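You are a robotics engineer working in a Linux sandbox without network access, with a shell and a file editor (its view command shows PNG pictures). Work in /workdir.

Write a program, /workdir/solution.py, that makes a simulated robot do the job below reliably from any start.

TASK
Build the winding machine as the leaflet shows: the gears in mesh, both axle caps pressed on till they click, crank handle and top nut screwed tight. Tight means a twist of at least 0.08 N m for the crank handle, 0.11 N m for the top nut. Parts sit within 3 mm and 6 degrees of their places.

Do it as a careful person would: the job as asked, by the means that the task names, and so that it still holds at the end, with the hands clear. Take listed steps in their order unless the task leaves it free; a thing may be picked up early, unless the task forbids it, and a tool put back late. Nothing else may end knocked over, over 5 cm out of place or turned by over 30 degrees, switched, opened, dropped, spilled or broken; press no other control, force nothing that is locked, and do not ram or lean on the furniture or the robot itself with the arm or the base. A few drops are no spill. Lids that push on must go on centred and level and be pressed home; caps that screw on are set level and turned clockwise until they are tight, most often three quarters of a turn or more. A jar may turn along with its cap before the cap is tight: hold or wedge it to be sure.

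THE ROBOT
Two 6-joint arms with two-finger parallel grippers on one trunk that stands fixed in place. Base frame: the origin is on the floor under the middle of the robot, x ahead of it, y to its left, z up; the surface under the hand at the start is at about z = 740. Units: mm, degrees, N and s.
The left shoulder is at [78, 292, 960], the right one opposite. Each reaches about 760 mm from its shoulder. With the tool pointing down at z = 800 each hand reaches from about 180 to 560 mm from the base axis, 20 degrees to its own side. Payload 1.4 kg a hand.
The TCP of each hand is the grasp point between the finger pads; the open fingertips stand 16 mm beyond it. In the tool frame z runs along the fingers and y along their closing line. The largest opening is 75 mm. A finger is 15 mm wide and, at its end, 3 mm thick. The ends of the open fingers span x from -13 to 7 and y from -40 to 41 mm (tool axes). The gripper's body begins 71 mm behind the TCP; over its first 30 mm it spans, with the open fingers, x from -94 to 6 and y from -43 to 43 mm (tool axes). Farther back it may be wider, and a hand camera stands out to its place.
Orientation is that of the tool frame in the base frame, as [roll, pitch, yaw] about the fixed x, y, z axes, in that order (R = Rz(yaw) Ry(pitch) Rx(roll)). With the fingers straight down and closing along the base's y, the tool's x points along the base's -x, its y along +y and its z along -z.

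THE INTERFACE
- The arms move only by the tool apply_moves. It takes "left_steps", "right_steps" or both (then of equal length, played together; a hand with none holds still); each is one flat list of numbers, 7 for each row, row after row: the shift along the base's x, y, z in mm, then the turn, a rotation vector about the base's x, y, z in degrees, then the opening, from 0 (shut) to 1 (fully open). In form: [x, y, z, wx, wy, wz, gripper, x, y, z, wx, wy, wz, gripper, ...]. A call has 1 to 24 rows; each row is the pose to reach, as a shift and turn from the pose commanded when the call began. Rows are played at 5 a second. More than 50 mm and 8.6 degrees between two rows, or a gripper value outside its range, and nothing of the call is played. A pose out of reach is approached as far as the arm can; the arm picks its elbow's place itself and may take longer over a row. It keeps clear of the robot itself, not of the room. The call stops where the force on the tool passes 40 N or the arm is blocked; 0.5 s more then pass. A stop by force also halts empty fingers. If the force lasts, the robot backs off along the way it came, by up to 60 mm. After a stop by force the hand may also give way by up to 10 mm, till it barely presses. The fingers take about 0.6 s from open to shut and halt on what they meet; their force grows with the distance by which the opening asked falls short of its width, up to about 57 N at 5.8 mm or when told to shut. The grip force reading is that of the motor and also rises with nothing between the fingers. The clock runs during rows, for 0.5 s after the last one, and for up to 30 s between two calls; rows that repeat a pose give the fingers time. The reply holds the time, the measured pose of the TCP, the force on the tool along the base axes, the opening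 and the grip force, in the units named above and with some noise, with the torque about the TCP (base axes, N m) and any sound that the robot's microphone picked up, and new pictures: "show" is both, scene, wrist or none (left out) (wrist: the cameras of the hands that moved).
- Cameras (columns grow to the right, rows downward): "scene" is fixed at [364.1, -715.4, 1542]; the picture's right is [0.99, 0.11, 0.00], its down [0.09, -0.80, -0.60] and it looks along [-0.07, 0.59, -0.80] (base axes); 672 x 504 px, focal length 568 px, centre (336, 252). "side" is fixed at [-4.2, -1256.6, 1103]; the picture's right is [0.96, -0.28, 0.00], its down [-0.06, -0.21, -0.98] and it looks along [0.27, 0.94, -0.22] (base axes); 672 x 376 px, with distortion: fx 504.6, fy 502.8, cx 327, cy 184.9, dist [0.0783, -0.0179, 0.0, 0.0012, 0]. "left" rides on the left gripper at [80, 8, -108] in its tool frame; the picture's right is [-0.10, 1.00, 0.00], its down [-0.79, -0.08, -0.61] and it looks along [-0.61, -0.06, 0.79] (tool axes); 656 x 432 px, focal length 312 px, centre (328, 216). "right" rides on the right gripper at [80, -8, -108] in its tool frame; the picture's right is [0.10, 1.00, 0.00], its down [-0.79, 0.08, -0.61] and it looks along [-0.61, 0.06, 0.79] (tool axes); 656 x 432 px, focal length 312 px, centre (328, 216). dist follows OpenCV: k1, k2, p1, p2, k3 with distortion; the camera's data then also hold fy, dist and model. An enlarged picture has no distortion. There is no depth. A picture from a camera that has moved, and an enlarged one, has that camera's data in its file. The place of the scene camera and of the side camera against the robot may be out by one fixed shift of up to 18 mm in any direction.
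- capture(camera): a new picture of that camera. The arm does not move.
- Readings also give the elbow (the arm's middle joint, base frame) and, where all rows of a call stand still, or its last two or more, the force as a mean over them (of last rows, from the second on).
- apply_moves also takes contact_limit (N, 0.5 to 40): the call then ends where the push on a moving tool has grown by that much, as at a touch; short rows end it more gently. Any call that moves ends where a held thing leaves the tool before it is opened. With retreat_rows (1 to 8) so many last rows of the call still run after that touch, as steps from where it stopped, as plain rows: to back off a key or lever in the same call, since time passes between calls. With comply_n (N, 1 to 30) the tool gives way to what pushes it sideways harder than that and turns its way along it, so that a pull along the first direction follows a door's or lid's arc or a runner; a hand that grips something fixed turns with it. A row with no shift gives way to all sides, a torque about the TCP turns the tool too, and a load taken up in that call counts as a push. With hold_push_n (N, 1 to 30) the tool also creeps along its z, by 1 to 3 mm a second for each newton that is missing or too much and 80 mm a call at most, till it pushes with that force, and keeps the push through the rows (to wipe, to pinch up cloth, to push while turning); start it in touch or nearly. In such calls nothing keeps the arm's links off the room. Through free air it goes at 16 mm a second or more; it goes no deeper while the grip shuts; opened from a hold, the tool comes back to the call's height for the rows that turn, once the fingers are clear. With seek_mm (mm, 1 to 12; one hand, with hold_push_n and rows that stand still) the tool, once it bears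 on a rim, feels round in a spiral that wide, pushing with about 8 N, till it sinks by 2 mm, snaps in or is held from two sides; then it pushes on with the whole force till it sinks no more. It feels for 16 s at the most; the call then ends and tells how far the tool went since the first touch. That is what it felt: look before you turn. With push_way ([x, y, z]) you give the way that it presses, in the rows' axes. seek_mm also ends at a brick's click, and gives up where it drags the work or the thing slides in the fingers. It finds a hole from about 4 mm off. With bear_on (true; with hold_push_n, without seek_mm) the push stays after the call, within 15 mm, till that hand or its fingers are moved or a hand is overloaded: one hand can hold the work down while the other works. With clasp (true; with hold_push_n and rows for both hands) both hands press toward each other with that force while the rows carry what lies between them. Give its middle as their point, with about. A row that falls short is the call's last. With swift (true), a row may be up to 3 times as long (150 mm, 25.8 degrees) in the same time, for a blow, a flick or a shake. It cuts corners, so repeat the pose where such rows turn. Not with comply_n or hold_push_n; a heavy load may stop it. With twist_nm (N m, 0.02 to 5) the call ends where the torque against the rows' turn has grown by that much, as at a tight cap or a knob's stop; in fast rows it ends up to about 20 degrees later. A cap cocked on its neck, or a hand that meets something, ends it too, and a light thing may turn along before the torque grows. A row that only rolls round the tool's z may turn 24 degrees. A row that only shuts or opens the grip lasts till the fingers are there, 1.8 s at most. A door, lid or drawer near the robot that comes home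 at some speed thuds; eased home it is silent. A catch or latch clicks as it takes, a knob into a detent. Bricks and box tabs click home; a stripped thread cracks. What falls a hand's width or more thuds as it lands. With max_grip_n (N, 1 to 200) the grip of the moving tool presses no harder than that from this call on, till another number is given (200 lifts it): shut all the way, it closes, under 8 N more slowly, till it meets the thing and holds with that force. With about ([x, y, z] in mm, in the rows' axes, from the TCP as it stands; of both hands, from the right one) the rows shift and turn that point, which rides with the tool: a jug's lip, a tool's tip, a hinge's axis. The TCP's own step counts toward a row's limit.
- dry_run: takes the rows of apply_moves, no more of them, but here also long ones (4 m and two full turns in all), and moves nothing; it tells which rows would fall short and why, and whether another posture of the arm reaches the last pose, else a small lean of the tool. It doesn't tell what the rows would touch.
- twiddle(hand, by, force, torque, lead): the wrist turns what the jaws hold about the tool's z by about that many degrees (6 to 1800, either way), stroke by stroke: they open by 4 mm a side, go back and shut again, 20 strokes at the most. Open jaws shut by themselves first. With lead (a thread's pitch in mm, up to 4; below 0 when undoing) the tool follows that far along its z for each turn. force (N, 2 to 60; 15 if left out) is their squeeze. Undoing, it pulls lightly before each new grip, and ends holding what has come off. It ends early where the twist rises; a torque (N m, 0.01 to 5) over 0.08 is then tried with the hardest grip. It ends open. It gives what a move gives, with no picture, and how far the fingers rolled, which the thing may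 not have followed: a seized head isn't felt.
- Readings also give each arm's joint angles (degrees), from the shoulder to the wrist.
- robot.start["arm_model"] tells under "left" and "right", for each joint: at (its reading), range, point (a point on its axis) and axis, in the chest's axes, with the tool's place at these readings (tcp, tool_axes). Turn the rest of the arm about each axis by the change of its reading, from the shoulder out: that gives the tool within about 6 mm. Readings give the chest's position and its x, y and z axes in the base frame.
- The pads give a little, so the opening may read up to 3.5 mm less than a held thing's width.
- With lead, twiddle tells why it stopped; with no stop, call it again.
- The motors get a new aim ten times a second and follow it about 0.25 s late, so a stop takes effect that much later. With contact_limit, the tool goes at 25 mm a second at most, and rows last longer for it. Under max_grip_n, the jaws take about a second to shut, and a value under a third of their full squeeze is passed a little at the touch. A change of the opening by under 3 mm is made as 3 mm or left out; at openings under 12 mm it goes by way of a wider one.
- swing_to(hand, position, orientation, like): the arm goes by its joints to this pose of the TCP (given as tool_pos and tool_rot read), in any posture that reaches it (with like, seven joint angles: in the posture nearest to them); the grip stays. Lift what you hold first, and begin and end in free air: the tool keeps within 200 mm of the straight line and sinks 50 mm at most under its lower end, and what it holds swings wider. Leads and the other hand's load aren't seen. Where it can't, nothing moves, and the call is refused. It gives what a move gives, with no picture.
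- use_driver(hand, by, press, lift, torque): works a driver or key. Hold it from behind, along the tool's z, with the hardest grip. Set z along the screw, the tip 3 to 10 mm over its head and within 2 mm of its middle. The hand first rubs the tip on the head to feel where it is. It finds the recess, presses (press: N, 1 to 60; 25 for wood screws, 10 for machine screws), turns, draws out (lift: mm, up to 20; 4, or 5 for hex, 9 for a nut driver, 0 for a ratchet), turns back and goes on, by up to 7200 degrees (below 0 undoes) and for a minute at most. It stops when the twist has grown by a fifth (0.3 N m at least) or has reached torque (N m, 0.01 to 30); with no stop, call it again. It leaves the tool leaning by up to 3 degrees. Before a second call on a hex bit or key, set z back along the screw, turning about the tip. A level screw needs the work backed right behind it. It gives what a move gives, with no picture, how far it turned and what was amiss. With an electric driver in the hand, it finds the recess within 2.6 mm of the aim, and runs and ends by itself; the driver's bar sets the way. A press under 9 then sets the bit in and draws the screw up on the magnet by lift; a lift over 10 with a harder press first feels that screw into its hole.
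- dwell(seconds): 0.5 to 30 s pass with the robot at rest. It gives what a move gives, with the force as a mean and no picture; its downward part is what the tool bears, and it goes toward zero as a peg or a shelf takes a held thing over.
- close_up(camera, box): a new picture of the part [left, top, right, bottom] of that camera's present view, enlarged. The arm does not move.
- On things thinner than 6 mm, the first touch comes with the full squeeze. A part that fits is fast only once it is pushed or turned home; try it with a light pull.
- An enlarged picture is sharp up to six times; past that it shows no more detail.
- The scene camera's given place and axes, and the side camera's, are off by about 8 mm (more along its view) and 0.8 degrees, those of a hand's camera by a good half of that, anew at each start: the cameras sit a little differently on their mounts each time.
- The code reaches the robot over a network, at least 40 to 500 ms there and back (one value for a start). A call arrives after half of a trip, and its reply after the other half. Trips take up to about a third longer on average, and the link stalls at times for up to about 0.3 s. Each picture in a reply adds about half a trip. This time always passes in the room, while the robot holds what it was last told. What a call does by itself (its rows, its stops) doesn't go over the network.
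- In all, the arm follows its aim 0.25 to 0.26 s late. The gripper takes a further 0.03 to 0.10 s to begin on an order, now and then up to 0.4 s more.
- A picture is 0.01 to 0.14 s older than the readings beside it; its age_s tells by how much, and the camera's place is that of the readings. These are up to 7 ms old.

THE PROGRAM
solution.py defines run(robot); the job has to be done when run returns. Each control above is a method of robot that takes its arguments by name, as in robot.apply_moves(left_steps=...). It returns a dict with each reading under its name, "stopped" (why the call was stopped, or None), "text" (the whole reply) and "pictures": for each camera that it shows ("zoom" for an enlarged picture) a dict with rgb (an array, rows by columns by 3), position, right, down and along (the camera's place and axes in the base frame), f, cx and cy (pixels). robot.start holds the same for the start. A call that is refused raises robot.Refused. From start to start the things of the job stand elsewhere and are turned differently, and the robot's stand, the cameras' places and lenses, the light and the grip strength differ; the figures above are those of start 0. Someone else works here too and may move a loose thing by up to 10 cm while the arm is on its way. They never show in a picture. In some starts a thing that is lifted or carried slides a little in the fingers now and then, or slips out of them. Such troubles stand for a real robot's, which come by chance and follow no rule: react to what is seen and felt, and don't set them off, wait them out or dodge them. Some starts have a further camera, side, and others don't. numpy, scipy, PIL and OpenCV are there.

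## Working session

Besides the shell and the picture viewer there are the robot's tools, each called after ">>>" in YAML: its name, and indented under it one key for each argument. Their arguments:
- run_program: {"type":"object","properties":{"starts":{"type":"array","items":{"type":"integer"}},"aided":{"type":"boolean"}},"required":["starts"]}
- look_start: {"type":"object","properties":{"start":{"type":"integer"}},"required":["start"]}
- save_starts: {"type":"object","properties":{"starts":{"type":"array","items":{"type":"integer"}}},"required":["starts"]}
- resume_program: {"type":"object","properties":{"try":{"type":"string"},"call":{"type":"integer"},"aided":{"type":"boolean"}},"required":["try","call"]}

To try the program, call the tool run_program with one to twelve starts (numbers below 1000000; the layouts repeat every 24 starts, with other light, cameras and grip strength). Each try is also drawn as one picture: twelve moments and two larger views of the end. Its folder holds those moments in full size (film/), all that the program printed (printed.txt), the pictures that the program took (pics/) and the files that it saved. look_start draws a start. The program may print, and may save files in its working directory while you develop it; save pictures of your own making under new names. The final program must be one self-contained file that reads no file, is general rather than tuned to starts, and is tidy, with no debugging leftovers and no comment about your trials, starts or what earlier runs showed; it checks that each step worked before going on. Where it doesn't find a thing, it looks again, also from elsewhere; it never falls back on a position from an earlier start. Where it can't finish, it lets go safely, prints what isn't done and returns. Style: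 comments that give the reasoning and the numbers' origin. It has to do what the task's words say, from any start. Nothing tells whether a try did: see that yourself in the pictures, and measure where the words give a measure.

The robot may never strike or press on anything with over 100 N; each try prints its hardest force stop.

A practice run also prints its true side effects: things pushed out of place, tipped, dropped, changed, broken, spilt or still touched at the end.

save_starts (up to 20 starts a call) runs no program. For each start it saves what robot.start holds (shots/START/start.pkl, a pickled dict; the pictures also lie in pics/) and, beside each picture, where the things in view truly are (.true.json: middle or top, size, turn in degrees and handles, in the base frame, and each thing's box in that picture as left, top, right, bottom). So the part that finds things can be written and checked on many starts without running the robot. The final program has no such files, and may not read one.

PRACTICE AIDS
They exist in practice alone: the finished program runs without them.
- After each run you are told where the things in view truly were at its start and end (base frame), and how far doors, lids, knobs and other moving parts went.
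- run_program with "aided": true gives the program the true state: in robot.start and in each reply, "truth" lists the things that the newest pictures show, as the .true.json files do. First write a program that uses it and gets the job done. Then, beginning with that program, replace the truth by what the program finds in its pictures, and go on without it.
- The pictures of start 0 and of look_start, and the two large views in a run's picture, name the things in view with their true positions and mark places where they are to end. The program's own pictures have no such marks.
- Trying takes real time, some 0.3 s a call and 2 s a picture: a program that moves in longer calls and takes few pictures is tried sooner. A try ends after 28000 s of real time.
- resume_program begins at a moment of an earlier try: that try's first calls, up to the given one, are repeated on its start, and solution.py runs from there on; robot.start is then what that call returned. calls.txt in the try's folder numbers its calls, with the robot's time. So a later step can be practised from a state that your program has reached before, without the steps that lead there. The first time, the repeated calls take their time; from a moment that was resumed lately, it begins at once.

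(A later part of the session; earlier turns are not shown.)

```bash
cd /workdir; cat src/c_world.py src/d_arm.py src/e_parts.py
```

```text
from b_shape import *

# ---------------------------------------------------------------- what is known about arms and things


class Belief:
    """One Kalman filter over both arms' errors and the poses of all things. The arms' readings are some
    degrees off, so each sighting of a thing that stands still also calibrates the arm that saw it."""

    def __init__(self):
        self.P = np.zeros((0, 0))
        self.members = []

    def enrol(self, member, sigma):
        n, k = len(self.P), len(sigma)
        self.P = np.pad(self.P, (0, k))
        self.P[n:, n:] = np.diag(np.square(sigma))
        self.members.append(member)
        return slice(n, n + k)

    def transform(self, at, rows, noise):
        """Makes the errors at this place a linear mix of all present errors, plus new noise."""
        self.P[at] = rows @ self.P
        self.P[:, at] = self.P @ rows.T
        self.P[at, at] += noise

    def learn(self, J, prior, shift, posterior):
        """Takes in that the quantity J x, known to within prior, was found shifted and known better."""
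        gain = self.P @ J.T @ np.linalg.inv(prior)
        self.P -= gain @ (prior - posterior) @ gain.T
        self.P = (self.P + self.P.T) / 2
        step = gain @ shift
        for m in self.members:
            m.correct(step[m.at])


def carried(turn, lever):
    """How a nudge in axes turned by turn, about a pivot at -lever from a point, moves that point."""
    J = np.kron(np.eye(2), turn)
    J[:3, 3:] = np.radians(np.cross(turn.T, lever)).T
    return J


class Thing:
    """A rigid thing that rests on the table (no parent), on another thing, or in a hand."""

    def __init__(self, belief, name, shape):
        self.belief, self.name, self.shape = belief, name, shape
        self.parent, self.local, self.known = None, pose(), False
        self.keyed = False  # its yaw is known although it can't be seen
        self.at = belief.enrol(self, np.zeros(6))

    @property
    def pose(self):
        return self.local if self.parent is None else self.parent.pose @ self.local

    @property
    def mid(self):
        return apply(self.pose, self.shape.mid)

    def correct(self, step):
        self.local = nudge(self.local, step, apply(self.local, self.shape.mid))

    def slopes(self, point):
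        """How all errors in the filter shift a point that rides on this thing, and turn it."""
        if self.parent is None:
            J, frame = np.zeros((6, len(self.belief.P))), np.eye(3)
        else:
            J, frame = self.parent.slopes(point), self.parent.pose[:3, :3]
        J[:, self.at] += carried(frame, point - self.mid)
        return J

    def put(self, local, cov, parent=None):
        """Starts afresh from this pose in the parent's frame."""
        self.parent, self.local, self.known = parent, local, True
        self.belief.transform(self.at, np.zeros((6, len(self.belief.P))), cov)

    def hand_to(self, parent, cov):
        """From now on it moves with another parent; cov is how far it may shift in the change."""
        T, J = self.pose, self.slopes(self.mid)
        if parent is not None:
            J = np.kron(np.eye(2), parent.pose[:3, :3].T) @ (J - parent.slopes(self.mid))
            T = inv(parent.pose) @ T
        self.parent, self.local = parent, T
        self.belief.transform(self.at, J, cov)

    def loosen(self, cov):
        self.belief.P[self.at, self.at] += cov

    def seen_from(self, camera):
        """Its pose in the camera's frame, that pose's slopes and its covariance. The added floor is what
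        edges can't tell: 0.3 % of the distance along the line of sight, a little across it."""
        mid, T = self.mid, inv(camera.pose) @ self.pose
        J = np.kron(np.eye(2), camera.pose[:3, :3].T) @ (self.slopes(mid) - camera.slopes(mid))
        sight = apply(T, self.shape.mid)
        floor = spread(0.08, 0.08 + 3 / self.shape.radius)
        floor[:3, :3] += np.outer(sight, sight) * DEPTH_DOUBT ** 2
        return T, J, J @ self.belief.P @ J.T + floor


DEPTH_DOUBT = 0.003
from c_world import *

# ---------------------------------------------------------------- moving one arm

# A joint trails its command by its friction: degrees without load, and more per N m that it bears.
FRICTION = np.array([0.36, 0.55, 0.7, 0.85, 0.85, 0.8])
FRICTION_PER_LOAD = np.array([0, 0.14, 0.1, 0, 0, 0])
# Behind its motor a joint bends (degrees per N m) and has play (degrees to each side).
BENDING = np.array([0, 0.09, 0.16, 0.7, 0.8, 0])
PLAY = np.array([0.16, 0.08, 0.08, 0.08, 0.08, 0.08])
WANDER = np.array([0.06, 0.07, 0.07, 0.09, 0.09, 0.09])  # what this model leaves unexplained, degrees
STIFFNESS = np.radians([80, 80, 80, 10, 10, 10])  # N m per degree between command and joint


class Stopped(Trouble):
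    """The robot ended a move by itself."""


def gravity_torques(hand, q):
    """N m on each joint from upper arm, forearm, wrist and hand, taken as 0.5, 0.7, 0.35 and 0.9 kg."""
    T, points, axes = links(hand, q)
    centres = np.array([(points[1] + points[2]) / 2, (points[2] + points[3]) / 2, points[4], apply(T, [-44, 0, -105])])
    kg = np.array([0.5, 0.7, 0.35, 0.9])
    return np.array([-0.00981 * kg[n:] @ np.cross(centres[n:] - p, UP) @ a
                     for n, p, a in zip((0, 0, 1, 2, 3, 3), points, axes)])


def camera_pose(data):
    u, _, v = np.linalg.svd(np.array([data["right"], data["down"], data["along"]]).T)
    return pose(data["position"], u @ v)


class Arm:
    def __init__(self, robot, hand, belief):
        self.robot, self.hand, self.belief = robot, hand, belief
        # Errors: six joint offsets, bendings, plays and wanders, and the shoulder's place.
        self.errors = np.r_[np.zeros(6), BENDING, PLAY, np.zeros(9)]
        self.at = belief.enrol(self, np.r_[0.7, 1.2, 1.2, 2.5, 2, 2, 0.4 * BENDING, 0.4 * PLAY, WANDER, 0, 0, 0])
        self.way, self.q, self.sounds, self.pushing = np.zeros(6), None, [], 0.0
        # Over the table the TCP is read right to some millimetres, which ties the shoulder to the joints' errors.
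        usual = tool([380, 250 * SIDE[hand], 850])
        undo = -jacobian(hand, ik(hand, usual), usual[:3, 3])[:3] @ self.error_terms(ik(hand, usual))
        self.errors[24:] = undo @ self.errors[:24]
        belief.transform(slice(self.at.stop - 3, self.at.stop), undo @ np.eye(len(belief.P))[self.at][:24],
                         np.eye(3) * 5 ** 2)
        self.fingers = Thing(belief, "fingers", Fingers())
        self.fingers.put(pose(), spread(0, 0), self)
        self.note(robot.start)
        self.aim, self.opening, self.synced, self.held = fk(hand, self.q), 1.0, False, None
        self.mount = inv(self.reading(robot.start)) @ camera_pose(robot.start["pictures"][hand])
        self.camera = Thing(belief, "camera", Fingers())
        self.camera.put(self.mount, spread(4, 0.5), self)
        # Per joint: lag = [1, load, direction, direction * |load|] . weights, learnt from each move's end.
        self.lag = np.c_[np.zeros((6, 2)), FRICTION, FRICTION_PER_LOAD]
        self.lag_cov = np.tile(np.diag([0.1, 0.05, 0.15, 0.04]) ** 2, (6, 1, 1))
        self.kick = np.full((6, 2), 1.5)

    # -- where it is

    def reading(self, reply):
        R = Rotation.from_euler("xyz", reply[self.hand + "_tool_rot"], degrees=True).as_matrix()
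        return pose(reply[self.hand + "_tool_pos"], R)

    def note(self, reply):
        """Takes the joint angles from a reply, sharpened by the tool's position, which has finer digits."""
        q, T = np.delete(reply[self.hand + "_joint angles"], 2), self.reading(reply)
        J = jacobian(self.hand, q, T[:3, 3]) / np.array([0.1] * 3 + [0.05] * 3)[:, None]
        miss = gap6(T, fk(self.hand, q)) / np.array([0.1] * 3 + [0.05] * 3)
        self.arrive(q + np.linalg.solve(J.T @ J + np.eye(6) / 0.05 ** 2, J.T @ miss))
        self.fingers.shape.gap = self.gap = reply[self.hand + "_finger_gap"]
        self.reply = reply

    def arrive(self, q):
        """The wander of the joints is forgotten over some 25 degrees of travel."""
        moved = np.zeros(6) if self.q is None else q - self.q
        self.q, self.way = q, np.clip(self.way + moved / PLAY * (np.abs(moved) > 0.05), -1, 1)
        keep = np.exp(-np.linalg.norm(moved) / 25)
        at = slice(self.at.start + 18, self.at.start + 24)
        self.errors[18:24] *= keep
        self.belief.transform(at, keep * np.eye(len(self.belief.P))[at], np.diag((1 - keep ** 2) * WANDER ** 2))
        self.correct(0)

    def error_terms(self, q):
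        return np.hstack([np.eye(6), np.diag(gravity_torques(self.hand, q)), np.diag(-self.way), np.eye(6)])

    def true_pose(self, q):
        return pose(self.errors[24:]) @ fk(self.hand, q + self.error_terms(q) @ self.errors[:24])

    def joints_for(self, T):
        q = true = ik(self.hand, pose(-self.errors[24:]) @ T)
        for _ in range(2):
            q = true - self.error_terms(q) @ self.errors[:24]
        return q

    def correct(self, step):
        self.errors = self.errors + step
        self.pose = self.true_pose(self.q)

    def slopes(self, point):
        J, terms = np.zeros((6, len(self.belief.P))), self.error_terms(self.q)
        J[:, self.at] = np.c_[jacobian(self.hand, self.q + terms @ self.errors[:24], point) @ terms, np.eye(6, 3)]
        return J

    # -- commands

    def send(self, commands, opening=None, **options):
        """Plays joint commands, a row each; steps too long for a row are split."""
        self.opening = self.opening if opening is None else float(np.clip(opening, 0, 1))
        poses = [self.aim]
        for q in commands:
            T, last = fk(self.hand, np.clip(q, LOW - [0, 0, 5, 0, 0, 0], HIGH)), poses[-1]
            step = gap6(T, last)
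            n = int(max(np.linalg.norm(step[:3]) / 48, np.linalg.norm(step[3:]) / 8.3)) + 1
            poses += [between(last, T, (i + 1) / n) for i in range(n)]
        for i in range(1, len(poses), 24):
            rows = [float(x) for T in poses[i:i + 24] for x in (*gap6(T, self.aim), self.opening)]
            reply = self.robot.apply_moves(**{self.hand + "_steps": rows}, **options)
            self.aim = poses[i:i + 24][-1]
            self.heed(reply)

    def heed(self, reply):
        self.note(reply)
        self.sounds += [line for line in reply["text"].splitlines() if "sound" in line]
        if reply["stopped"]:
            self.aim, self.synced, self.pushing = fk(self.hand, self.q), False, 0.0
            raise Stopped(f"the {self.hand} arm was {reply['stopped']}")

    def sync(self):
        """Rows count from the commanded pose, which only swing_to sets outright. Needs free air."""
        T = fk(self.hand, np.clip(self.q, LOW + 1, HIGH - 1))
        self.note(self.robot.swing_to(
            hand=self.hand, position=T[:3, 3].tolist(),
            orientation=Rotation.from_matrix(T[:3, :3]).as_euler("xyz", degrees=True).tolist()))
        self.aim, self.synced = T, True

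    def lag_terms(self, q, direction):
        load = gravity_torques(self.hand, q)
        return np.c_[np.ones(6), load, direction + 0 * load, direction * np.abs(load)]

    def command(self, q, direction=0.0):
        """The command that holds the joints at q: mid-way in their friction, or just pulling them along."""
        return q + (self.lag_terms(q, direction) * self.lag).sum(1)

    def follow(self, path, free=True, extra=0.0, relax=True):
        """Takes the joints along the path, a row for each point, leading each by its friction."""
        direction, run, commands, last = np.zeros(6), np.zeros(6), [], self.q
        for q in path:
            direction = np.clip(direction + (q - last) / 0.15, -1, 1)
            run = np.where(run * (q - last) < 0, 0, run) + q - last
            commands.append(self.command(q, direction) + extra)
            last = q
        self.send(commands + commands[-1:] + [self.command(last) + extra] * relax)
        short = np.linalg.norm(gap6(fk(self.hand, last), fk(self.hand, self.q)) * [1, 1, 1, 3, 3, 3])
        if short > (14 if free else 25):
            self.send([self.command(self.q)])
            raise Stopped(f"the {self.hand} arm fell {short:.0f} mm short")
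        if free and self.synced:
            for j, terms in enumerate(self.lag_terms(last, direction)):
                miss = last[j] - self.q[j]
                if abs(run[j]) > 0.8 and abs(miss) < 1.5:
                    C = self.lag_cov[j] + np.diag([0.02, 0.003, 0.02, 0.003]) ** 2
                    gain = C @ terms / (terms @ C @ terms + 0.16 ** 2)
                    self.lag[j] += gain * miss
                    self.lag_cov[j] = C - np.outer(gain, terms @ C)

    @staticmethod
    def eased(steps):
        """Shares of a way for about this many full steps, with a slow start and a slower end."""
        n = int(np.ceil(1.4 * steps)) + 2
        return np.sin(np.pi / 2 * np.arange(1, n + 1) / n) ** 2

    def travel(self, q, pace=45.0):
        """Straight in joint space; pace is in mm a row."""
        step = gap6(fk(self.hand, q), fk(self.hand, self.q))
        steps = max(np.linalg.norm(step[:3]), 5.5 * np.linalg.norm(step[3:])) / pace
        self.follow([self.q + t * (q - self.q) for t in self.eased(steps)])

    def line(self, T, pace=12.0, about=(0, 0, 0), **how):
        """Takes a point of the tool frame along a straight line."""
        A, B = self.pose @ pose(about), T @ pose(about)
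        step = gap6(B, A)
        steps = max(np.linalg.norm(step[:3]), 3 * np.linalg.norm(step[3:])) / pace
        poses = [between(A, B, t) @ inv(pose(about)) for t in self.eased(steps)]
        self.follow([self.joints_for(P) for P in poses], **how)

    def dipped(self, T, mm, point=(0, 0, 0)):
        """T after the shoulder alone has lowered this point of the tool by mm."""
        q = self.joints_for(T)
        q[1] -= mm / jacobian(self.hand, q, apply(T, point))[2, 1]
        return self.true_pose(q)

    def dip(self, mm, point=(0, 0, 0), tolerance=1.0):
        """Lowers by the shoulder alone. The other joints stay stuck in their friction, so the aim holds."""
        shoulder, lever = np.eye(6)[1], jacobian(self.hand, self.q, apply(self.pose, point))[2, 1]
        goal, lead = self.q[1] - mm / lever, 0.0
        for _ in range(3):
            step = goal - self.q[1]
            if step * np.sign(mm) * -lever < tolerance:
                break
            self.follow([self.q + t * step * shoulder for t in self.eased(abs(step * lever) / 2.5)], False, lead * shoulder)
            lead += 0.6 * (goal - self.q[1])

    def trim(self, T, point=(0, 0, 0), tolerance=0.3, rolling=False):
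        """Brings a point of the tool onto the arc along which the shoulder will take it to its place in T.
        A stuck joint jumps 0.4 degrees once it breaks loose, so the light wrist joints are given kicks of
        one row instead: beyond about 1.5 times their friction they move 0.45 degrees per degree more."""
        joints = [3, 4, 5] if rolling else [3, 4]
        for _ in range(8):
            miss, J = gap6(T, self.pose, point), jacobian(self.hand, self.q, apply(self.pose, point))
            rows = [0, 1, 2, 5] if rolling else [0, 1, 2]
            A = J[np.ix_(rows, joints + [1])]
            want = np.linalg.solve(A.T @ A + 0.02 * np.eye(len(rows)), A.T @ miss[rows])[:-1]
            off = np.abs(want) * np.maximum(np.linalg.norm(J[:3, joints], axis=0), 0.7)
            if np.linalg.norm(off) < tolerance:
                break
            if np.abs(want).max() > 4:
                raise Trouble(f"the {self.hand} arm is far off its aim")
            if np.abs(want).max() > 0.8:
                self.follow([self.q + np.eye(6)[joints].T @ want * t for t in (0.5, 0.8, 1)])
                continue
            active = [(j, w) for j, w, o in zip(joints, want, off) if o > 0.55 * tolerance]
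            before, rest = self.q, self.command(self.q)
            friction, kick = self.command(self.q, 1.0) - rest, np.zeros(6)
            for j, w in active:
                kick[j] = np.sign(w) * (self.kick[j, int(w > 0)] * friction[j] + 0.85 * abs(w) / 0.45)
            self.send([rest, rest + kick, rest])
            for j, w in active:
                short = 0.85 * abs(w) - np.sign(w) * (self.q[j] - before[j])
                self.kick[j, int(w > 0)] += np.clip(0.8 * short / friction[j], -0.2, 0.2)

    def grip(self, gap, newtons=200.0):
        """A row that does nothing else lasts until the fingers have arrived."""
        self.opening = float(np.clip(gap / 75, 0, 1))
        self.heed(self.robot.apply_moves(**{self.hand + "_steps": [0.0] * 6 + [self.opening]}, max_grip_n=newtons))

    def strain(self, deg=0.25):
        """Contact bends the arm behind its motors by an amount that no reading shows."""
        at = slice(self.at.start + 18, self.at.start + 24)
        self.belief.P[at, at] += np.diag((deg * np.array([0.5, 0.5, 0.7, 1, 1, 1])) ** 2)

    def push(self, q, point, newtons, rows=4):
        """Presses down at a point of the tool, which at the joint angles q just bears on the work. Each joint
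        is led by what that force would bend it, so that the point neither slides nor tips."""
        torque = jacobian(self.hand, q, apply(fk(self.hand, q), point))[2] * -np.degrees(1) / 1000
        lead = torque * (1 / STIFFNESS + BENDING)
        hold = self.command(q, np.clip(torque / 0.05, -1, 1))
        self.send([hold + lead * n for n in np.linspace(self.pushing, newtons, rows + 1)[1:]]
                  + [hold + lead * newtons if newtons else self.command(q)])
        self.pushing = newtons

    def picture(self, box=(0, 0, 656, 432)):
        data = self.robot.close_up(camera=self.hand, box=[float(x) for x in box])["pictures"]["zoom"]
        self.arrive((self.q + ik(self.hand, camera_pose(data) @ inv(self.mount))) / 2)
        return Picture(data)
from d_arm import *

# ---------------------------------------------------------------- the kit, measured in enlarged pictures


def teeth(count, root, pitch):
    """A module 3 gear's outline, a tooth on its x axis; root and pitch are half a tooth's width there."""
    r = 1.5 * count
    flank = [(np.sqrt((r - 3.75) ** 2 - root ** 2), root), (r - 1, pitch), (r + 1.2, 1.75), (r + 3, 0.75)]
    tooth = np.array([(x, -y) for x, y in flank] + flank[::-1])
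    return np.vstack([tooth @ rot([0, 0, 360 * i / count])[:2, :2].T for i in range(count)])


def hub(radius, foot, top):
    return Lathe([(radius, foot), (radius, top - 1), (radius - 1, top)])


def bore(top):
    return Lathe([(4.2, 0), (4.2, top)], hole=True, smooth=[0])


DECK = 21.0
TALL_X, IDLER_X, LARGE_X, SOCKET_X = -46.0, -3.5, 75.0, -120.0


def axle(x, shoulder, top):
    return Lathe(np.array([(11, 0), (11, 2), (4, 2), (4, shoulder), (3, shoulder), (3, top - 0.8), (2.2, top)])
                 + [0, DECK], at=(x, 0))


BASE = Shape(Prism(rect(290, 130), 0.8, DECK), Prism(rect(8.6, 14.6), 0, DECK, (SOCKET_X, 0), True, [1], False),
             axle(TALL_X, 120, 129.5), axle(IDLER_X, 24, 33.5), axle(LARGE_X, 24, 33.5), period=360)
BOARD = Shape(Prism(rect(220, 280), 0, 6, posts=False), period=180)
LARGE = Shape(Prism(teeth(36, 2.8, 2.36), 0, 10, posts=False), hub(14, 10, 22), bore(22),
              Lathe([(5.5, 9), (5.5, 10.1)], at=(40, 0), smooth=[0]), period=10)
IDLER = Shape(Prism(teeth(16, 2.14, 2.35), 0, 10, posts=False), hub(12, 10, 22), bore(22), period=22.5)
SPINDLE = Shape(Prism(teeth(12, 1.93, 2.32), 0, 10, posts=False), hub(13.5, 10, 40.3), Prism(rect(17.7, 17.7), 40.3, 67.7), bore(68), period=90)
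PLATE = Shape(Lathe([(45, 0.6), (45, 5.5), (19.35, 5.8), (19.35, 15.5)]),
              Prism(rect(18.7, 18.7), 0.6, 15.5, hole=True, posts=False), period=90)
CORE = Shape(Lathe([(18.4, 0.3), (19.7, 1.2), (15.45, 57.9), (13.85, 59.7)]), Lathe([(4.95, 50), (4.95, 59.7)], hole=True, smooth=[0]),
             Prism(rect(20.5, 20.5), 0.3, 1.5, hole=True, rims=[0], posts=False),
             Prism(rect(18.35, 18.35), 1.5, 14, hole=True, rims=[0], posts=False))
CAP = Shape(Lathe([(9, 1), (9, 11.5), (7.56, 13.6)], smooth=[1]))
NUT = Shape(Lathe([(11, 0.2), (12.75, 2), (12.75, 13.5), (11.7, 16.3)], smooth=[2]), Lathe([(3.1, 0.2), (3.1, 12)], hole=True, smooth=[1]))
HANDLE = Shape(Lathe([(2, 0), (2.8, 1), (2.8, 10), (9, 10), (9.2, 18), (10.2, 30), (10.5, 52), (7.5, 60)], smooth=[1, 4, 5, 6]))
GUIDE = Shape(Prism(rect(8, 14), 0, 16), Prism(rect(14, 14), 16, 88.5), Eyelet(98, 9.5, 1.5), period=180)

KIT = {"base": BASE, "right board": BOARD, "left board": BOARD, "spindle gear": SPINDLE, "idler gear": IDLER,
       "large gear": LARGE, "first cap": CAP, "second cap": CAP, "yarn plate": PLATE, "winding core": CORE,
       "top nut": NUT, "crank handle": HANDLE, "yarn guide": GUIDE}

# Where the fingers may take a part: how low on its axis their tips go, its width there, and whether
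# that is across flats.
GRIPS = {LARGE: [(12.3, 28, False)], IDLER: [(12.3, 24, False)], SPINDLE: [(55, 17.7, True), (18, 27, False)],
         PLATE: [(7.9, 38.7, False)], CORE: [(40, 33, False), (24, 35, False)], CAP: [(2.6, 18, False)],
         NUT: [(3, 25.5, False)], HANDLE: [(38, 21, False), (28, 20.5, False)],
         GUIDE: [(66, 14, True), (48, 14, True)]}
```

```bash
cd /workdir; cat src/f_plan.py src/g_sight.py
```

```text
from e_parts import *

# ---------------------------------------------------------------- room for the hand, grasps and ways

PAD = np.array([0, 0, 9.0])  # the point between the pads that takes a part, 6.5 mm from the fingertips
YAWS = np.arange(0, 360, 10)
OPEN = 14.0  # the fingers open this much wider than the part
# What dry_run refuses: the robot's platform reaches to this x and z, its shoulders this far from their axes.
PLATFORM, SHOULDER = (186.0, 858.0), 80.0


def hand_corners(gap):
    y = gap / 2
    P = [(6, y, 15.5), (-5, y, 15.5), (6, y + 3, 15.5), (-5, y + 3, 15.5), (-16, y + 4, 1.6), (-42, y + 9, -21),
         (-68, y + 17, -39), (7, y + 9, -21), (-95, y + 22, -50), (7, y + 22, -50), (-95, 50, -85), (7, 50, -85),
         (-75, 30, -200), (-15, 30, -200), (45, 12, -113), (87, 16, -100), (104, 16, -117), (99, 16, -105), (87, 16, -134)]
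    return np.vstack([P, np.array(P) * [1, -1, 1]])


class Scene:
    """What the hand and its load have to keep clear of, as far as it is known now."""

    def __init__(self, things, wall, skip=()):
        things = [t for t in things if t.known and t not in skip and not isinstance(t.parent, Arm)]
        self.slabs = [(inv(t.pose), t.shape.hi[:2] + 2, DECK if t.shape is BASE else 6.0)
                      for t in things if t.shape in (BASE, BOARD)]
        skins = [(t, t.shape.skin()) for t in things if t.shape is not BOARD]
        self.points = np.vstack([apply(t.pose, P[P[:, 2] > DECK + 1] if t.shape is BASE else P) for t, P in skins]
                                + [np.zeros((1, 3))])
        self.wall = wall

    def ground(self, P):
        z = np.full(P.shape[:-1], TABLE)
        for back, half, height in self.slabs:
            z[np.all(np.abs(apply(back, P)[..., :2]) < half, -1)] = TABLE + height
        return z

    def headroom(self, Ts, gap):
        """How far each pose keeps the hand over table, boards and base, and off the leaflet and the robot."""
        P = np.einsum("nij,kj->nki", Ts[:, :3, :3], hand_corners(gap)) + Ts[:, None, :3, 3]
        x, y, z = P[..., 0], P[..., 1], P[..., 2]
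        robot = np.minimum(np.maximum(x - PLATFORM[0], z - PLATFORM[1]), np.hypot(x - 60, np.abs(y) - 300) - SHOULDER)
        free = np.minimum(z - self.ground(P), robot - 2)
        if self.wall is not None:
            free = np.minimum(free, self.wall(P))
        return free.min(1)

    def distance(self, T, gap, load=None):
        """From the nearest thing; load is (shape, pose in the hand) and counts as its enclosing cylinder."""
        P = self.points
        P = P[(np.abs(P[:, :2] - T[:2, 3]).max(1) < 190) & (P[:, 2] > T[2, 3] - (60 if load is None else 130))]
        P = apply(inv(T), P)
        free = hand_distance(P, gap).min(initial=40.0)
        if load is not None:
            shape, local = load
            P, low = apply(inv(local), P), apply(T @ local, shape.corners[::5])
            out = np.c_[np.hypot(P[:, 0], P[:, 1]) - shape.hi[:2].max(), np.abs(P[:, 2] - shape.mid[2]) - shape.mid[2]]
            free = min(free, out.max(1).min(initial=40.0), (low[:, 2] - self.ground(low)).min())
        return free


def grasp(floor, yaw, lean):
    """The tool's pose in a part's frame, with the fingertips' lowest corner at this height."""
    slant = np.radians(min(abs(lean), 45))
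    return tool([0, 0, floor + 6.5 * np.cos(slant) + 6 * np.sin(slant)], yaw, lean) @ pose(-PAD)


class Options:
    """Tool poses to choose from, each of which has to be in reach and clear at every one of the rises (mm
    straight up). Costs count 'a little worse': tight room, joints near their ends, a twisted wrist."""

    def __init__(self, scene, hand, Ts, gap, rises=(0,), extra=0.0):
        self.scene, self.Ts, self.gap, self.rises, self.costs = scene, Ts, gap, rises, {}
        room = scene.headroom(raised(Ts, min(rises)), gap)
        joints = np.minimum(leeway(hand, raised(Ts, min(rises))), leeway(hand, raised(Ts, max(rises))))
        self.rough = (extra + (np.maximum(25 - joints, 0) / 10) ** 2 + (ik(hand, Ts)[:, 5] / 90) ** 2
                      + np.maximum(3 - room, 0) + np.where((joints < 5) | (room < 1.5), np.inf, 0))

    def cost(self, i):
        """Adds what takes long to reckon: the nearness of other things."""
        if i not in self.costs:
            free = 40.0 if np.isfinite(self.rough[i]) else 0.0
            for mm in self.rises:
                if free > 1.5:
                    free = min(free, self.scene.distance(raised(self.Ts[i], mm), self.gap))
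            self.costs[i] = self.rough[i] + (max(10 - free, 0) / 4) ** 2 if free > 1.5 else np.inf
        return self.costs[i]

    def best(self, limit=np.inf):
        return cheapest(self.rough, self.cost, limit)


def cheapest(rough, cost, limit=np.inf):
    """The least cost under the limit and its index (or None), given a lower bound for each."""
    best = None
    for i in np.argsort(rough, axis=None):
        if rough.flat[i] >= limit:
            break
        if cost(i) < limit:
            limit, best = cost(i), i
    return limit, best


def find_way(scene, arm, goal, gap, load=None):
    """Joint angles to pass through on the way to goal: straight if that is clear, else over a higher pose."""

    def room(q):
        T = arm.true_pose(q) if q is arm.q or q is goal else shift @ fk(arm.hand, q + bend)
        return min(scene.distance(T, gap, load), scene.headroom(T[None], gap)[0])

    def clear(a, b):
        n = int(np.linalg.norm((b - a) * [9, 8, 6, 4, 3, 2]) / 12) + 2
        for t in sorted(np.linspace(0, 1, n)[1:-1], key=lambda t: abs(t - 0.5)):
            q = a + t * (b - a)
            # Near its ends the way may be as tight as they are; elsewhere fast moves stray by up to 15 mm.
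            want = min([22.0] + [r - 3 + 0.25 * np.linalg.norm((q - end) * [9, 8, 6, 4, 3, 2]) for end, r in ends])
            if room(q) < want:
                return False
        return True

    shift, bend = pose(arm.errors[24:]), arm.error_terms(goal) @ arm.errors[:24]
    ends = [(q, room(q)) for q in (arm.q, goal)]
    if clear(arm.q, goal):
        return [goal]
    random = np.random.default_rng(0)

    def higher(q, mm):
        T = raised(fk(arm.hand, q), mm)
        return ik(arm.hand, T) if leeway(arm.hand, T) > 3 else q - [0, mm / 8, 0, 0, 0, 0]

    ways = [[higher((arm.q + goal) / 2, mm)] for mm in (40, 80, 130)]
    ways += [[higher(arm.q, mm), higher(goal, mm)] for mm in (30, 60, 100, 150, 200)]
    ways += [[higher(q, random.uniform(20, 200)) + random.normal(0, 8, 6) for q in (arm.q, goal)] for _ in range(60)]
    for way in ways:
        stops = [arm.q, *way, goal]
        if all(np.all((q > LOW + 3) & (q < HIGH - 3)) for q in way) and all(map(clear, stops, stops[1:])):
            return stops[1:]
    raise Trouble(f"there is no clear way for the {arm.hand} arm")


def grasps(scene, hand, part, grip, lean):
    """The grasps (in the part's frame) at this lean from its axis, one for each of YAWS, as options."""
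    floor, width, flats = grip
    G = np.array([grasp(floor, yaw, lean) for yaw in YAWS])
    own = hand_distance(apply(inv(G[0]), part.shape.skin()), width + OPEN).min()
    # Fingers that close along a slope reach the part one before the other, and one of them is low.
    slope = np.degrees(np.arcsin(np.clip(np.abs((part.pose @ G)[:, 2, 1]), 0, 1)))
    barred = (own < 1.2) | flats & (YAWS % 90 > 0)
    return G, Options(scene, hand, part.pose @ G, width + OPEN, (0, 15, 35), np.where(barred, np.inf, (slope / 15) ** 2))
from f_plan import *

# ---------------------------------------------------------------- following known things with the hands' cameras

FOUND = 0.42  # share of a shape's edges that a picture must show; fits in a wrong place stay near 0.25


class Sight:
    def __init__(self, robot):
        self.robot, self.belief = robot, Belief()
        self.arms = {hand: Arm(robot, hand, self.belief) for hand in SIDE}
        self.things = {name: Thing(self.belief, name, shape) for name, shape in KIT.items()}
        self.base, self.wall = self.things["base"], None
        lens = robot.start["pictures"]["left"]
        self.focal, self.frame = lens["f"], np.array(lens["rgb"].shape[1::-1], float)

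    def scene(self, *skip):
        return Scene(self.things.values(), self.wall, skip)

    def zoom(self, arm, points, margin=6.0):
        """A picture enlarged as far as it still shows these points with a margin in mm."""
        P = apply(inv(arm.camera.pose), points)
        P[:, 2] = np.maximum(P[:, 2], 30)
        u, border = self.frame / 2 + self.focal * P[:, :2] / P[:, 2:], margin * self.focal / P[:, 2].mean()
        lo, hi = np.clip(u.min(0) - border, 0, self.frame), np.clip(u.max(0) + border, 0, self.frame)
        half = np.clip(((hi - lo) / self.frame).max(), 1 / 6, 1) * self.frame / 2
        mid = np.clip((lo + hi) / 2, half, self.frame - half)
        return arm.picture(np.clip(np.r_[mid - half, mid + half], 0, np.tile(self.frame, 2)))

    def hiders(self, arm, thing):
        """What may stand between this arm's camera and the thing, with poses in the camera's frame."""
        if thing is arm.fingers:
            return []
        back = inv(arm.camera.pose)
        others = [a.fingers for a in self.arms.values()] + list(self.things.values())
        return [(o.shape, back @ o.pose) for o in others if o.known and o is not thing and o.shape is not BOARD]

    def match(self, arm, pic, thing):
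        """Fits the thing from where it is expected and, the more it is in doubt, from more places around."""
        T0, J, S = thing.seen_from(arm.camera)
        shape, others = thing.shape, self.hiders(arm, thing)
        mid, axis = apply(T0, shape.mid), T0[:3, 2]
        level = np.eye(3) - np.outer(axis, axis) * (shape.period == 0)
        doubt = (np.sqrt(np.linalg.eigvalsh(S[:3, :3])[-1])
                 + np.radians(np.sqrt(np.linalg.eigvalsh(level @ S[3:, 3:] @ level)[-1])) * shape.radius * 0.6)
        random, root = np.random.default_rng(0), np.linalg.cholesky(S)
        starts = [T0] + [nudge(T0, root @ random.normal(size=6), mid) for _ in range(int(min(doubt / 1.2, 14)))]
        if shape.period and axis @ S[3:, 3:] @ axis > (shape.period / 5) ** 2:
            starts += [T0 @ spin(shape.period * share) for share in np.arange(-2, 4) / 6 if share]
        coarse = [mm for mm in (12, 7, 4, 2.5) if mm < max(2.6, 3.5 * doubt)]
        fits = sorted((fit(shape, T, pic, T0, S, others, coarse) for T in starts), key=lambda f: -f[1] * min(f[3], 40))
        T, score, C, count = max((fit(shape, f[0], pic, T0, S, others, (1.5, 0.8, 0.5)) for f in fits[:2]),
                                 key=lambda f: f[1] * min(f[3], 40))
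        return score * min(count / 40, 1), (J, S, gap6(T, T0, shape.mid), C)

    def measure(self, arm, pic, thing, moved=None):
        """Learns from the picture where the thing is, and tells whether it was there. With moved (a
        covariance) it also tries whether the thing has shifted by about that much since it was last seen."""
        score, found = self.match(arm, pic, thing)
        if moved is not None:
            thing.loosen(moved)
            again = self.match(arm, pic, thing)
            if again[0] > max(score + 0.05, FOUND):
                score, found = again
            else:
                thing.loosen(-moved)
        if score > FOUND:
            self.belief.learn(*found)
        return score > FOUND

    def look(self, arm, thing, moved=None, points=None):
        margin = 6 + 2 * np.sqrt(thing.seen_from(arm.camera)[2][:2, :2].trace())
        pic = self.zoom(arm, apply(thing.pose, thing.shape.corners) if points is None else points, margin)
        return self.measure(arm, pic, thing, moved)
```

```bash
cd /workdir; cat src/h_hands.py src/k_job.py
```

```text
from g_sight import *

# ---------------------------------------------------------------- going, taking, fitting and letting go

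SLID = spread((2.5, 1, 2.5), (3, 7, 4))  # how far a part may have slid in the fingers, in the tool's axes
SHOVED = spread((6, 6, 0.01), (0.01, 0.01, 3))  # how far the base may have been shifted unnoticed
NUDGED = spread((6, 6, 2), (5, 5, 10))  # the same for a loose part
LEANS = (0, 10, -10, 20, -15, 30, -20, 40, -30, -40, 50, -50)


class Lost(Trouble):
    """A thing is not where it was last seen."""

    def __init__(self, thing):
        super().__init__(f"the {thing.name} is not where it was")
        self.thing = thing


class Hands(Sight):
    def other(self, arm):
        return self.arms["left" if arm.hand == "right" else "right"]

    def go(self, arm, T):
        goal, load = arm.joints_for(T), arm.held and (arm.held.shape, arm.held.local)
        for q in find_way(self.scene(), arm, goal, arm.gap, load):
            arm.travel(q)

    def park(self, arm):
        rest = tool([270, 400 * SIDE[arm.hand], 970])
        if np.linalg.norm(arm.pose[:3, 3] - rest[:3, 3]) > 40:
            self.go(arm, rest)

    def view(self, arm, point, distance, yaw=None, lean=10):
        """Goes where the camera has the point well over the fingertips, near this yaw and lean if it can."""
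        yaws, leans = (a.ravel() for a in np.meshgrid(YAWS[::2], np.arange(-10, 81, 15)))
        Ts = np.array([tool([0, 0, 0], *angles) for angles in zip(yaws, leans)])
        C = Ts @ arm.mount
        Ts[:, :3, 3] = point - C[:, :3, 3] - (0.96 * C[:, :3, 2] - 0.28 * C[:, :3, 1]) * distance
        yaw = heading(arm.pose[:3, 1]) - 90 if yaw is None else yaw
        scene = self.scene()
        extra = (wrap(yaws - yaw) / 25) ** 2 + ((leans - lean) / 12) ** 2 + np.maximum(40 - scene.headroom(Ts, 75), 0)
        best = Options(scene, arm.hand, Ts, 75, (-15, 10), extra).best()[1]
        if best is not None:
            self.go(arm, Ts[best])
        return best is not None

    def see(self, arm, thing, moved, points=None):
        if not self.look(arm, thing, moved, points):
            raise Lost(thing)

    def see_base(self, arm, near):
        """The base's axles and the edges around this point of it."""
        corners = apply(self.base.pose, BASE.corners)
        close = (np.linalg.norm((corners - near)[:, :2], axis=1) < 80) & (corners[:, 2] < near[2] + 30)
        self.see(arm, self.base, SHOVED, corners[close & (corners[:, 2] > TABLE + 10)])

    # -- taking

    def plan(self, part, seat, rises, turned=None, window=(0,), hands=SIDE, leans=LEANS):
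        """Arm, grasp and the tool's pose at the seat. turned(yaw) is the cost of seating the part at that
        yaw; window lists turns there (in steps of YAWS) that must be possible too."""
        if not part.shape.period and angle(part.pose[:3, 2], UP) > 3 and not part.keyed:
            # A round part's own yaw is free: chosen so that one of YAWS closes the fingers level.
            part.local = part.local @ spin(heading(part.pose[2, :3]))
        scene, best, limit = self.scene(part), None, np.inf
        between_yaws = np.zeros((36, 36)) if turned is None else turned(wrap(YAWS[None] - YAWS[:, None]))
        for lean in leans:
            for rank, grip in enumerate(GRIPS[part.shape]):
                for hand in hands:
                    G, take = grasps(scene, hand, part, grip, lean)
                    put = Options(scene, hand, seat @ G, grip[1] + OPEN, rises)
                    fixed = between_yaws + (lean / 22) ** 2 + 2 * rank
                    rough = fixed + take.rough[:, None] + 1.5 * np.max([np.roll(put.rough, -k) for k in window], 0)
                    limit, n = cheapest(rough, lambda n: fixed.flat[n] + take.cost(n // 36) + 1.5 * max(
                        put.cost((n + k) % 36) for k in window), limit)
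                    if n is not None:
                        best = self.arms[hand], G[n // 36], grip[1], put.Ts[n % 36]
        return best

    def take(self, arm, part, G, width):
        """Takes the part with this grasp, looking at it anew on the way down."""
        planned = part.pose @ G
        self.park(self.other(arm))
        arm.grip(width + OPEN + 12)
        self.go(arm, raised(planned, 35))
        self.see(arm, part, NUDGED)
        if np.abs(gap6(part.pose @ G, planned, PAD) * [1, 1, 1, 1, 1, 0.4 * (part.shape.period > 0)]).max() > 6:
            return False
        if not part.shape.period:
            G = spin(heading((inv(part.pose) @ planned)[:3, 1]) - heading(G[:3, 1])) @ G
        arm.line(raised(part.pose @ G, 18), about=PAD)
        arm.grip(width + OPEN)
        self.see(arm, part, NUDGED)
        arm.line(arm.dipped(part.pose @ G, -3, PAD), pace=7, about=PAD)
        self.see(arm, part, NUDGED)
        arm.trim(part.pose @ G, PAD, 0.7)
        arm.dip(gap6(arm.pose, part.pose @ G, PAD)[2], PAD)
        self.clasp(arm, part, width)
        arm.line(raised(arm.pose, 20 if part.shape is GUIDE else 8), pace=5, about=PAD, free=False, relax=False)
        arm.line(raised(arm.pose, 25), about=PAD)
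        self.see(arm, part, SLID)
        return True

    def clasp(self, arm, part, width, newtons=45.0):
        arm.grip(0, newtons)
        # The pads give by up to 3.5 mm.
        if not -4.5 < arm.gap - width < 3:
            arm.grip(width + OPEN)
            raise Trouble(f"the fingers closed to {arm.gap:.0f} mm on the {part.name}")
        # Closing pads bring a part to their middle and lay its axis flat between them.
        local = inv(arm.pose) @ part.pose
        part.hand_to(arm, spread((0.7, 0.5, 0.6), (1.5, 2, 1.5)))
        pinch = local[:3, 3] + local[:3, 2] * ((PAD - local[:3, 3]) @ local[:3, 2])
        flat = rvec(tip_onto(local[:3, 2], local[:3, 2] * [1, 0, 1]))
        part.local, arm.held = nudge(local, np.r_[0, -pinch[1], 0, flat], pinch), part

    def let_go(self, arm, parent, rise=30.0):
        part = arm.held
        arm.grip(arm.gap + OPEN + 2)
        part.hand_to(parent, spread(0.6, 1.5))
        arm.held = None
        arm.strain()
        arm.line(raised(arm.pose, rise), pace=8, about=PAD, free=False)

    # -- fitting

    def fitted(self, arm, seat, period=0, near=None, guided=False):
        """The tool's pose that has the held part on the seat, turned as little as its fit allows. A part
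        pivots easily between the pads, so once an axle guides it the hand need not lean after it."""
        local, now = arm.held.local, inv(seat) @ (arm.pose if near is None else near)
        if guided:
            upright = tip_onto(local[:3, 2] * [1, 0, 1], now[2, :3] * [1, 0, 1])
            local = nudge(local, np.r_[0, 0, 0, rvec(upright)], PAD)
        R = (now @ local)[:3, :3]
        yaw = heading((tip_onto(R[:, 2], UP) @ R)[:, 0])
        return seat @ spin(period * round(yaw / period) if period else yaw) @ inv(local)

    def offset(self, part, seat):
        """The part's foot in the seat's frame."""
        return (inv(seat) @ part.pose)[:3, 3]

    def check(self, arm, seat, touched=True):
        """Looks at the held part and at the base; contact may have bent the arm and rocked the base."""
        if touched:
            arm.strain(0.2)
            arm.held.loosen(spread(0.2, (0.5, 1.5, 0.7)))
            self.base.loosen(spread((0.25, 0.25, 0.01), (0.01, 0.01, 0.15)))
        self.see(arm, arm.held, SLID)
        self.see_base(arm, apply(seat, [0, 0, self.offset(arm.held, seat)[2]]))

    def enter(self, arm, seat, height, depth, period=0, near=None):
        """Takes the held part's foot straight down through a roomy opening at this height over the seat.
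        seat is a function, since each picture betters what is known of it."""
        part = arm.held
        for attempt in range(3):
            for rise in (12, 4):
                arm.line(raised(self.fitted(arm, seat(), period, near), height + rise), rise, part.local[:3, 3])
                self.check(arm, seat(), attempt > 0 and rise > 4)
            level = raised(self.fitted(arm, seat(), period, near), self.offset(part, seat())[2])
            arm.trim(level, part.local[:3, 3], 0.4, rolling=period > 0)
            if self.lower(arm, seat, height - depth, period, 2.5, False) < height - 1.5:
                return
        raise Trouble(f"the {part.name} does not go on")

    def ease(self, arm, seat, height, period=0, hover=2.5, guided=True):
        """The same for a tight opening, from just over it: aims with the wrist and dips by the shoulder."""
        part = arm.held
        for attempt in range(4):
            over = self.offset(part, seat())[2] - height
            if over < -1.6:
                return
            if attempt or not 0.7 < over < hover + 2:
                goal = raised(self.fitted(arm, seat(), period, guided=guided), height)
                arm.line(arm.dipped(goal, -hover, part.local[:3, 3]), 2.5, part.local[:3, 3], free=not attempt)
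                self.check(arm, seat(), guided or attempt > 0)
            goal = raised(self.fitted(arm, seat(), period, guided=guided), height)
            arm.trim(goal, part.local[:3, 3], 0.22, rolling=period > 0)
            arm.dip(self.offset(part, seat())[2] - height + 3, part.local[:3, 3])
            self.check(arm, seat())
        if self.offset(part, seat())[2] > height - 1.6:
            raise Trouble(f"the {part.name} does not go on")

    def lower(self, arm, seat, height, period=0, pace=6.0, guided=True):
        """Slides the held part down and tells how high over the seat it then is."""
        arm.line(raised(self.fitted(arm, seat(), period, guided=guided), height), pace, PAD, free=False)
        self.check(arm, seat())
        return self.offset(arm.held, seat())[2]

    def leave(self, arm, seat, rise):
        """Lets the part slide the rest of its way, and tells how high over its seat it stays."""
        part = arm.held
        where = inv(seat()) @ part.pose
        self.let_go(arm, self.base, rise)
        return self.height(arm, part, seat, heading(where[:3, 0]), where[2, 3])

    def height(self, arm, part, seat, yaw, up_to):
        """Finds a part that rests on its axle somewhere between its seat and this height."""
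        self.see_base(arm, seat()[:3, 3])
        pic = self.zoom(arm, np.vstack([apply(raised(seat(), z), part.shape.corners) for z in (0, up_to)]))
        tries = []
        for z in np.arange(0, max(up_to, 0) + 3, 4):
            part.put(inv(self.base.pose) @ raised(seat(), z) @ spin(yaw), spread((0.3, 0.3, 1.5), (1, 1, 4)), self.base)
            tries.append((self.match(arm, pic, part)[0], part.local))
        part.local = max(tries, key=lambda t: t[0])[1]
        if not self.measure(arm, pic, part):
            raise Lost(part)
        return self.offset(part, seat())[2]
from h_hands import *

# ---------------------------------------------------------------- the leaflet's steps

TEETH = {SPINDLE: 12, IDLER: 16, LARGE: 36}
WASHER = DECK + 2  # the gears rest on washers


class Job(Hands):
    def on_base(self, x, z):
        return self.base.pose @ pose([x, 0, z])

    def calibrate(self, arm):
        """Views of the base from several sides show how far the arm's readings are off."""
        for yaw, lean in ((-30, 5), (10, 20), (-70, 5), (-40, 35)):
            if self.view(arm, apply(self.base.pose, [0, 0, 40]), 330, yaw * SIDE[arm.hand], lean):
                self.see(arm, self.base, SHOVED)

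    def fetch(self, part, seat, rises, height, **needs):
        """Takes the part and brings it to this height over its seat."""
        for _ in range(3):
            plan = self.plan(part, seat(), rises, **needs)
            if plan is None:
                raise Trouble(f"no grasp suits the {part.name}")
            arm, G, width, there = plan
            if self.take(arm, part, G, width):
                self.go(arm, raised(self.fitted(arm, seat(), 0, there), height))
                return arm, there
        raise Trouble(f"the {part.name} does not stay put")

    def put_spindle(self):
        part, seat = self.things["spindle gear"], lambda: self.on_base(TALL_X, WASHER)
        arm, there = self.fetch(part, seat, (5, 40, 80, 145), 150)
        self.enter(arm, seat, 127.5, 6.5, near=there)
        self.ease(arm, seat, 118)
        self.lower(arm, seat, 4)
        return self.leave(arm, seat, 85)

    def put_gear(self, name, x, mate):
        part, mate = self.things[name], self.things[mate]
        count = TEETH[part.shape]

        def seat():
            """Turned so that a tooth of it faces a gap of its mate, which lies toward -x."""
            yaw = heading((inv(self.base.pose) @ mate.pose)[:3, 0])
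            return self.on_base(x, WASHER) @ spin(180 - (TEETH[mate.shape] * yaw + 180) / count)

        arm, there = self.fetch(part, seat, (0, 20, 50), 55)
        self.enter(arm, seat, 31.5, 6.5, 360 / count)
        self.ease(arm, seat, 22)
        self.lower(arm, seat, 13, 360 / count, pace=3)
        self.look(arm, mate, spread(0.1, (0.3, 0.3, 4)))
        arm.trim(raised(self.fitted(arm, seat(), 360 / count, guided=True), 12), part.local[:3, 3], 0.3, rolling=True)
        print('phase', gap6(self.fitted(arm, seat(), 360 / count), arm.pose, part.local[:3, 3]))
        self.lower(arm, seat, 0, 360 / count, pace=3)
        return self.leave(arm, seat, 40)

    def put_plate(self):
        part, seat = self.things["yarn plate"], lambda: self.things["spindle gear"].pose @ pose([0, 0, 40.3])
        arm, there = self.fetch(part, seat, (6, 40, 105), 105, turned=quarters)
        self.check(arm, seat(), False)
        self.enter(arm, seat, 27.4, 7, 90)
        self.lower(arm, seat, 5, 90, pace=4)
        return self.leave(arm, seat, 85)

    def read_recess(self, arm):
        """Shows the core's underside to the other hand's camera."""
        part, other, s = arm.held, self.other(arm), SIDE[arm.hand]
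        shown = pose([340, 70 * s, 1020], rot([-50 * s, 0, 0]))
        Ts = np.array([shown @ spin(yaw) @ inv(part.local) for yaw in YAWS])
        self.go(arm, Ts[Options(self.scene(), arm.hand, Ts, arm.gap).best()[1]])
        self.view(other, part.pose[:3, 3], 215, 85 * s, 65)
        pic, tries = self.zoom(other, apply(part.pose, CORE.corners), 15), []
        self.measure(other, pic, part, SLID)
        local = part.local
        for yaw in range(0, 90, 8):
            part.put(local @ spin(yaw), spread(0.5, 4), arm)
            tries.append((self.match(other, pic, part)[0], part.local))
        print('recess', np.round([t[0] for t in tries], 2))
        part.local = max(tries, key=lambda t: t[0])[1]
        part.keyed = self.measure(other, pic, part)
        self.park(other)

    def put_core(self):
        part, seat = self.things["winding core"], lambda: self.things["spindle gear"].pose @ pose([0, 0, 56.3])
        for _ in range(3):
            arm, G, width, there = self.plan(part, seat(), (0, 40, 85), window=(-5, -2, 0, 2, 5))
            if self.take(arm, part, G, width):
                break
        self.read_recess(arm)
        Ts = np.array([seat() @ spin(yaw) @ inv(part.local) for yaw in range(0, 360, 90)])
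        there = Ts[Options(self.scene(), arm.hand, Ts, arm.gap + OPEN, (0, 40, 85)).best()[1]]
        self.go(arm, raised(there, 92))
        self.check(arm, seat(), False)
        self.enter(arm, seat, 58, 12, 90)
        self.enter(arm, seat, 11.4, 6, 90)
        self.lower(arm, seat, 0, 90, pace=3)
        return self.leave(arm, seat, 45)

    def put_guide(self):
        part, seat = self.things["yarn guide"], lambda: self.on_base(SOCKET_X, DECK - 16)
        arm, there = self.fetch(part, seat, (0, 20, 45), 45, turned=lambda yaw: np.where(yaw % 180, np.inf, 0))
        self.enter(arm, seat, 16, 5, 180)
        self.lower(arm, seat, -1, 180, pace=3)
        return self.leave(arm, seat, 50)

    def turn(self, arm, axis, degrees, sink=0.0, pace=8.0, **how):
        """Turns the tool about the z axis of this pose, with the pads' middle on it."""
        start = arm.pose
        start = pose(apply(axis, apply(inv(axis) @ start, PAD) * UP) - apply(start, PAD)) @ start
        poses = [raised(axis @ spin(degrees * t), -sink * t) @ inv(axis) @ start for t in arm.eased(abs(degrees) / pace)]
        arm.follow([arm.joints_for(T) for T in poses], **how)


def quarters(yaw):
    return np.where(yaw % 90, np.inf, 0)
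```

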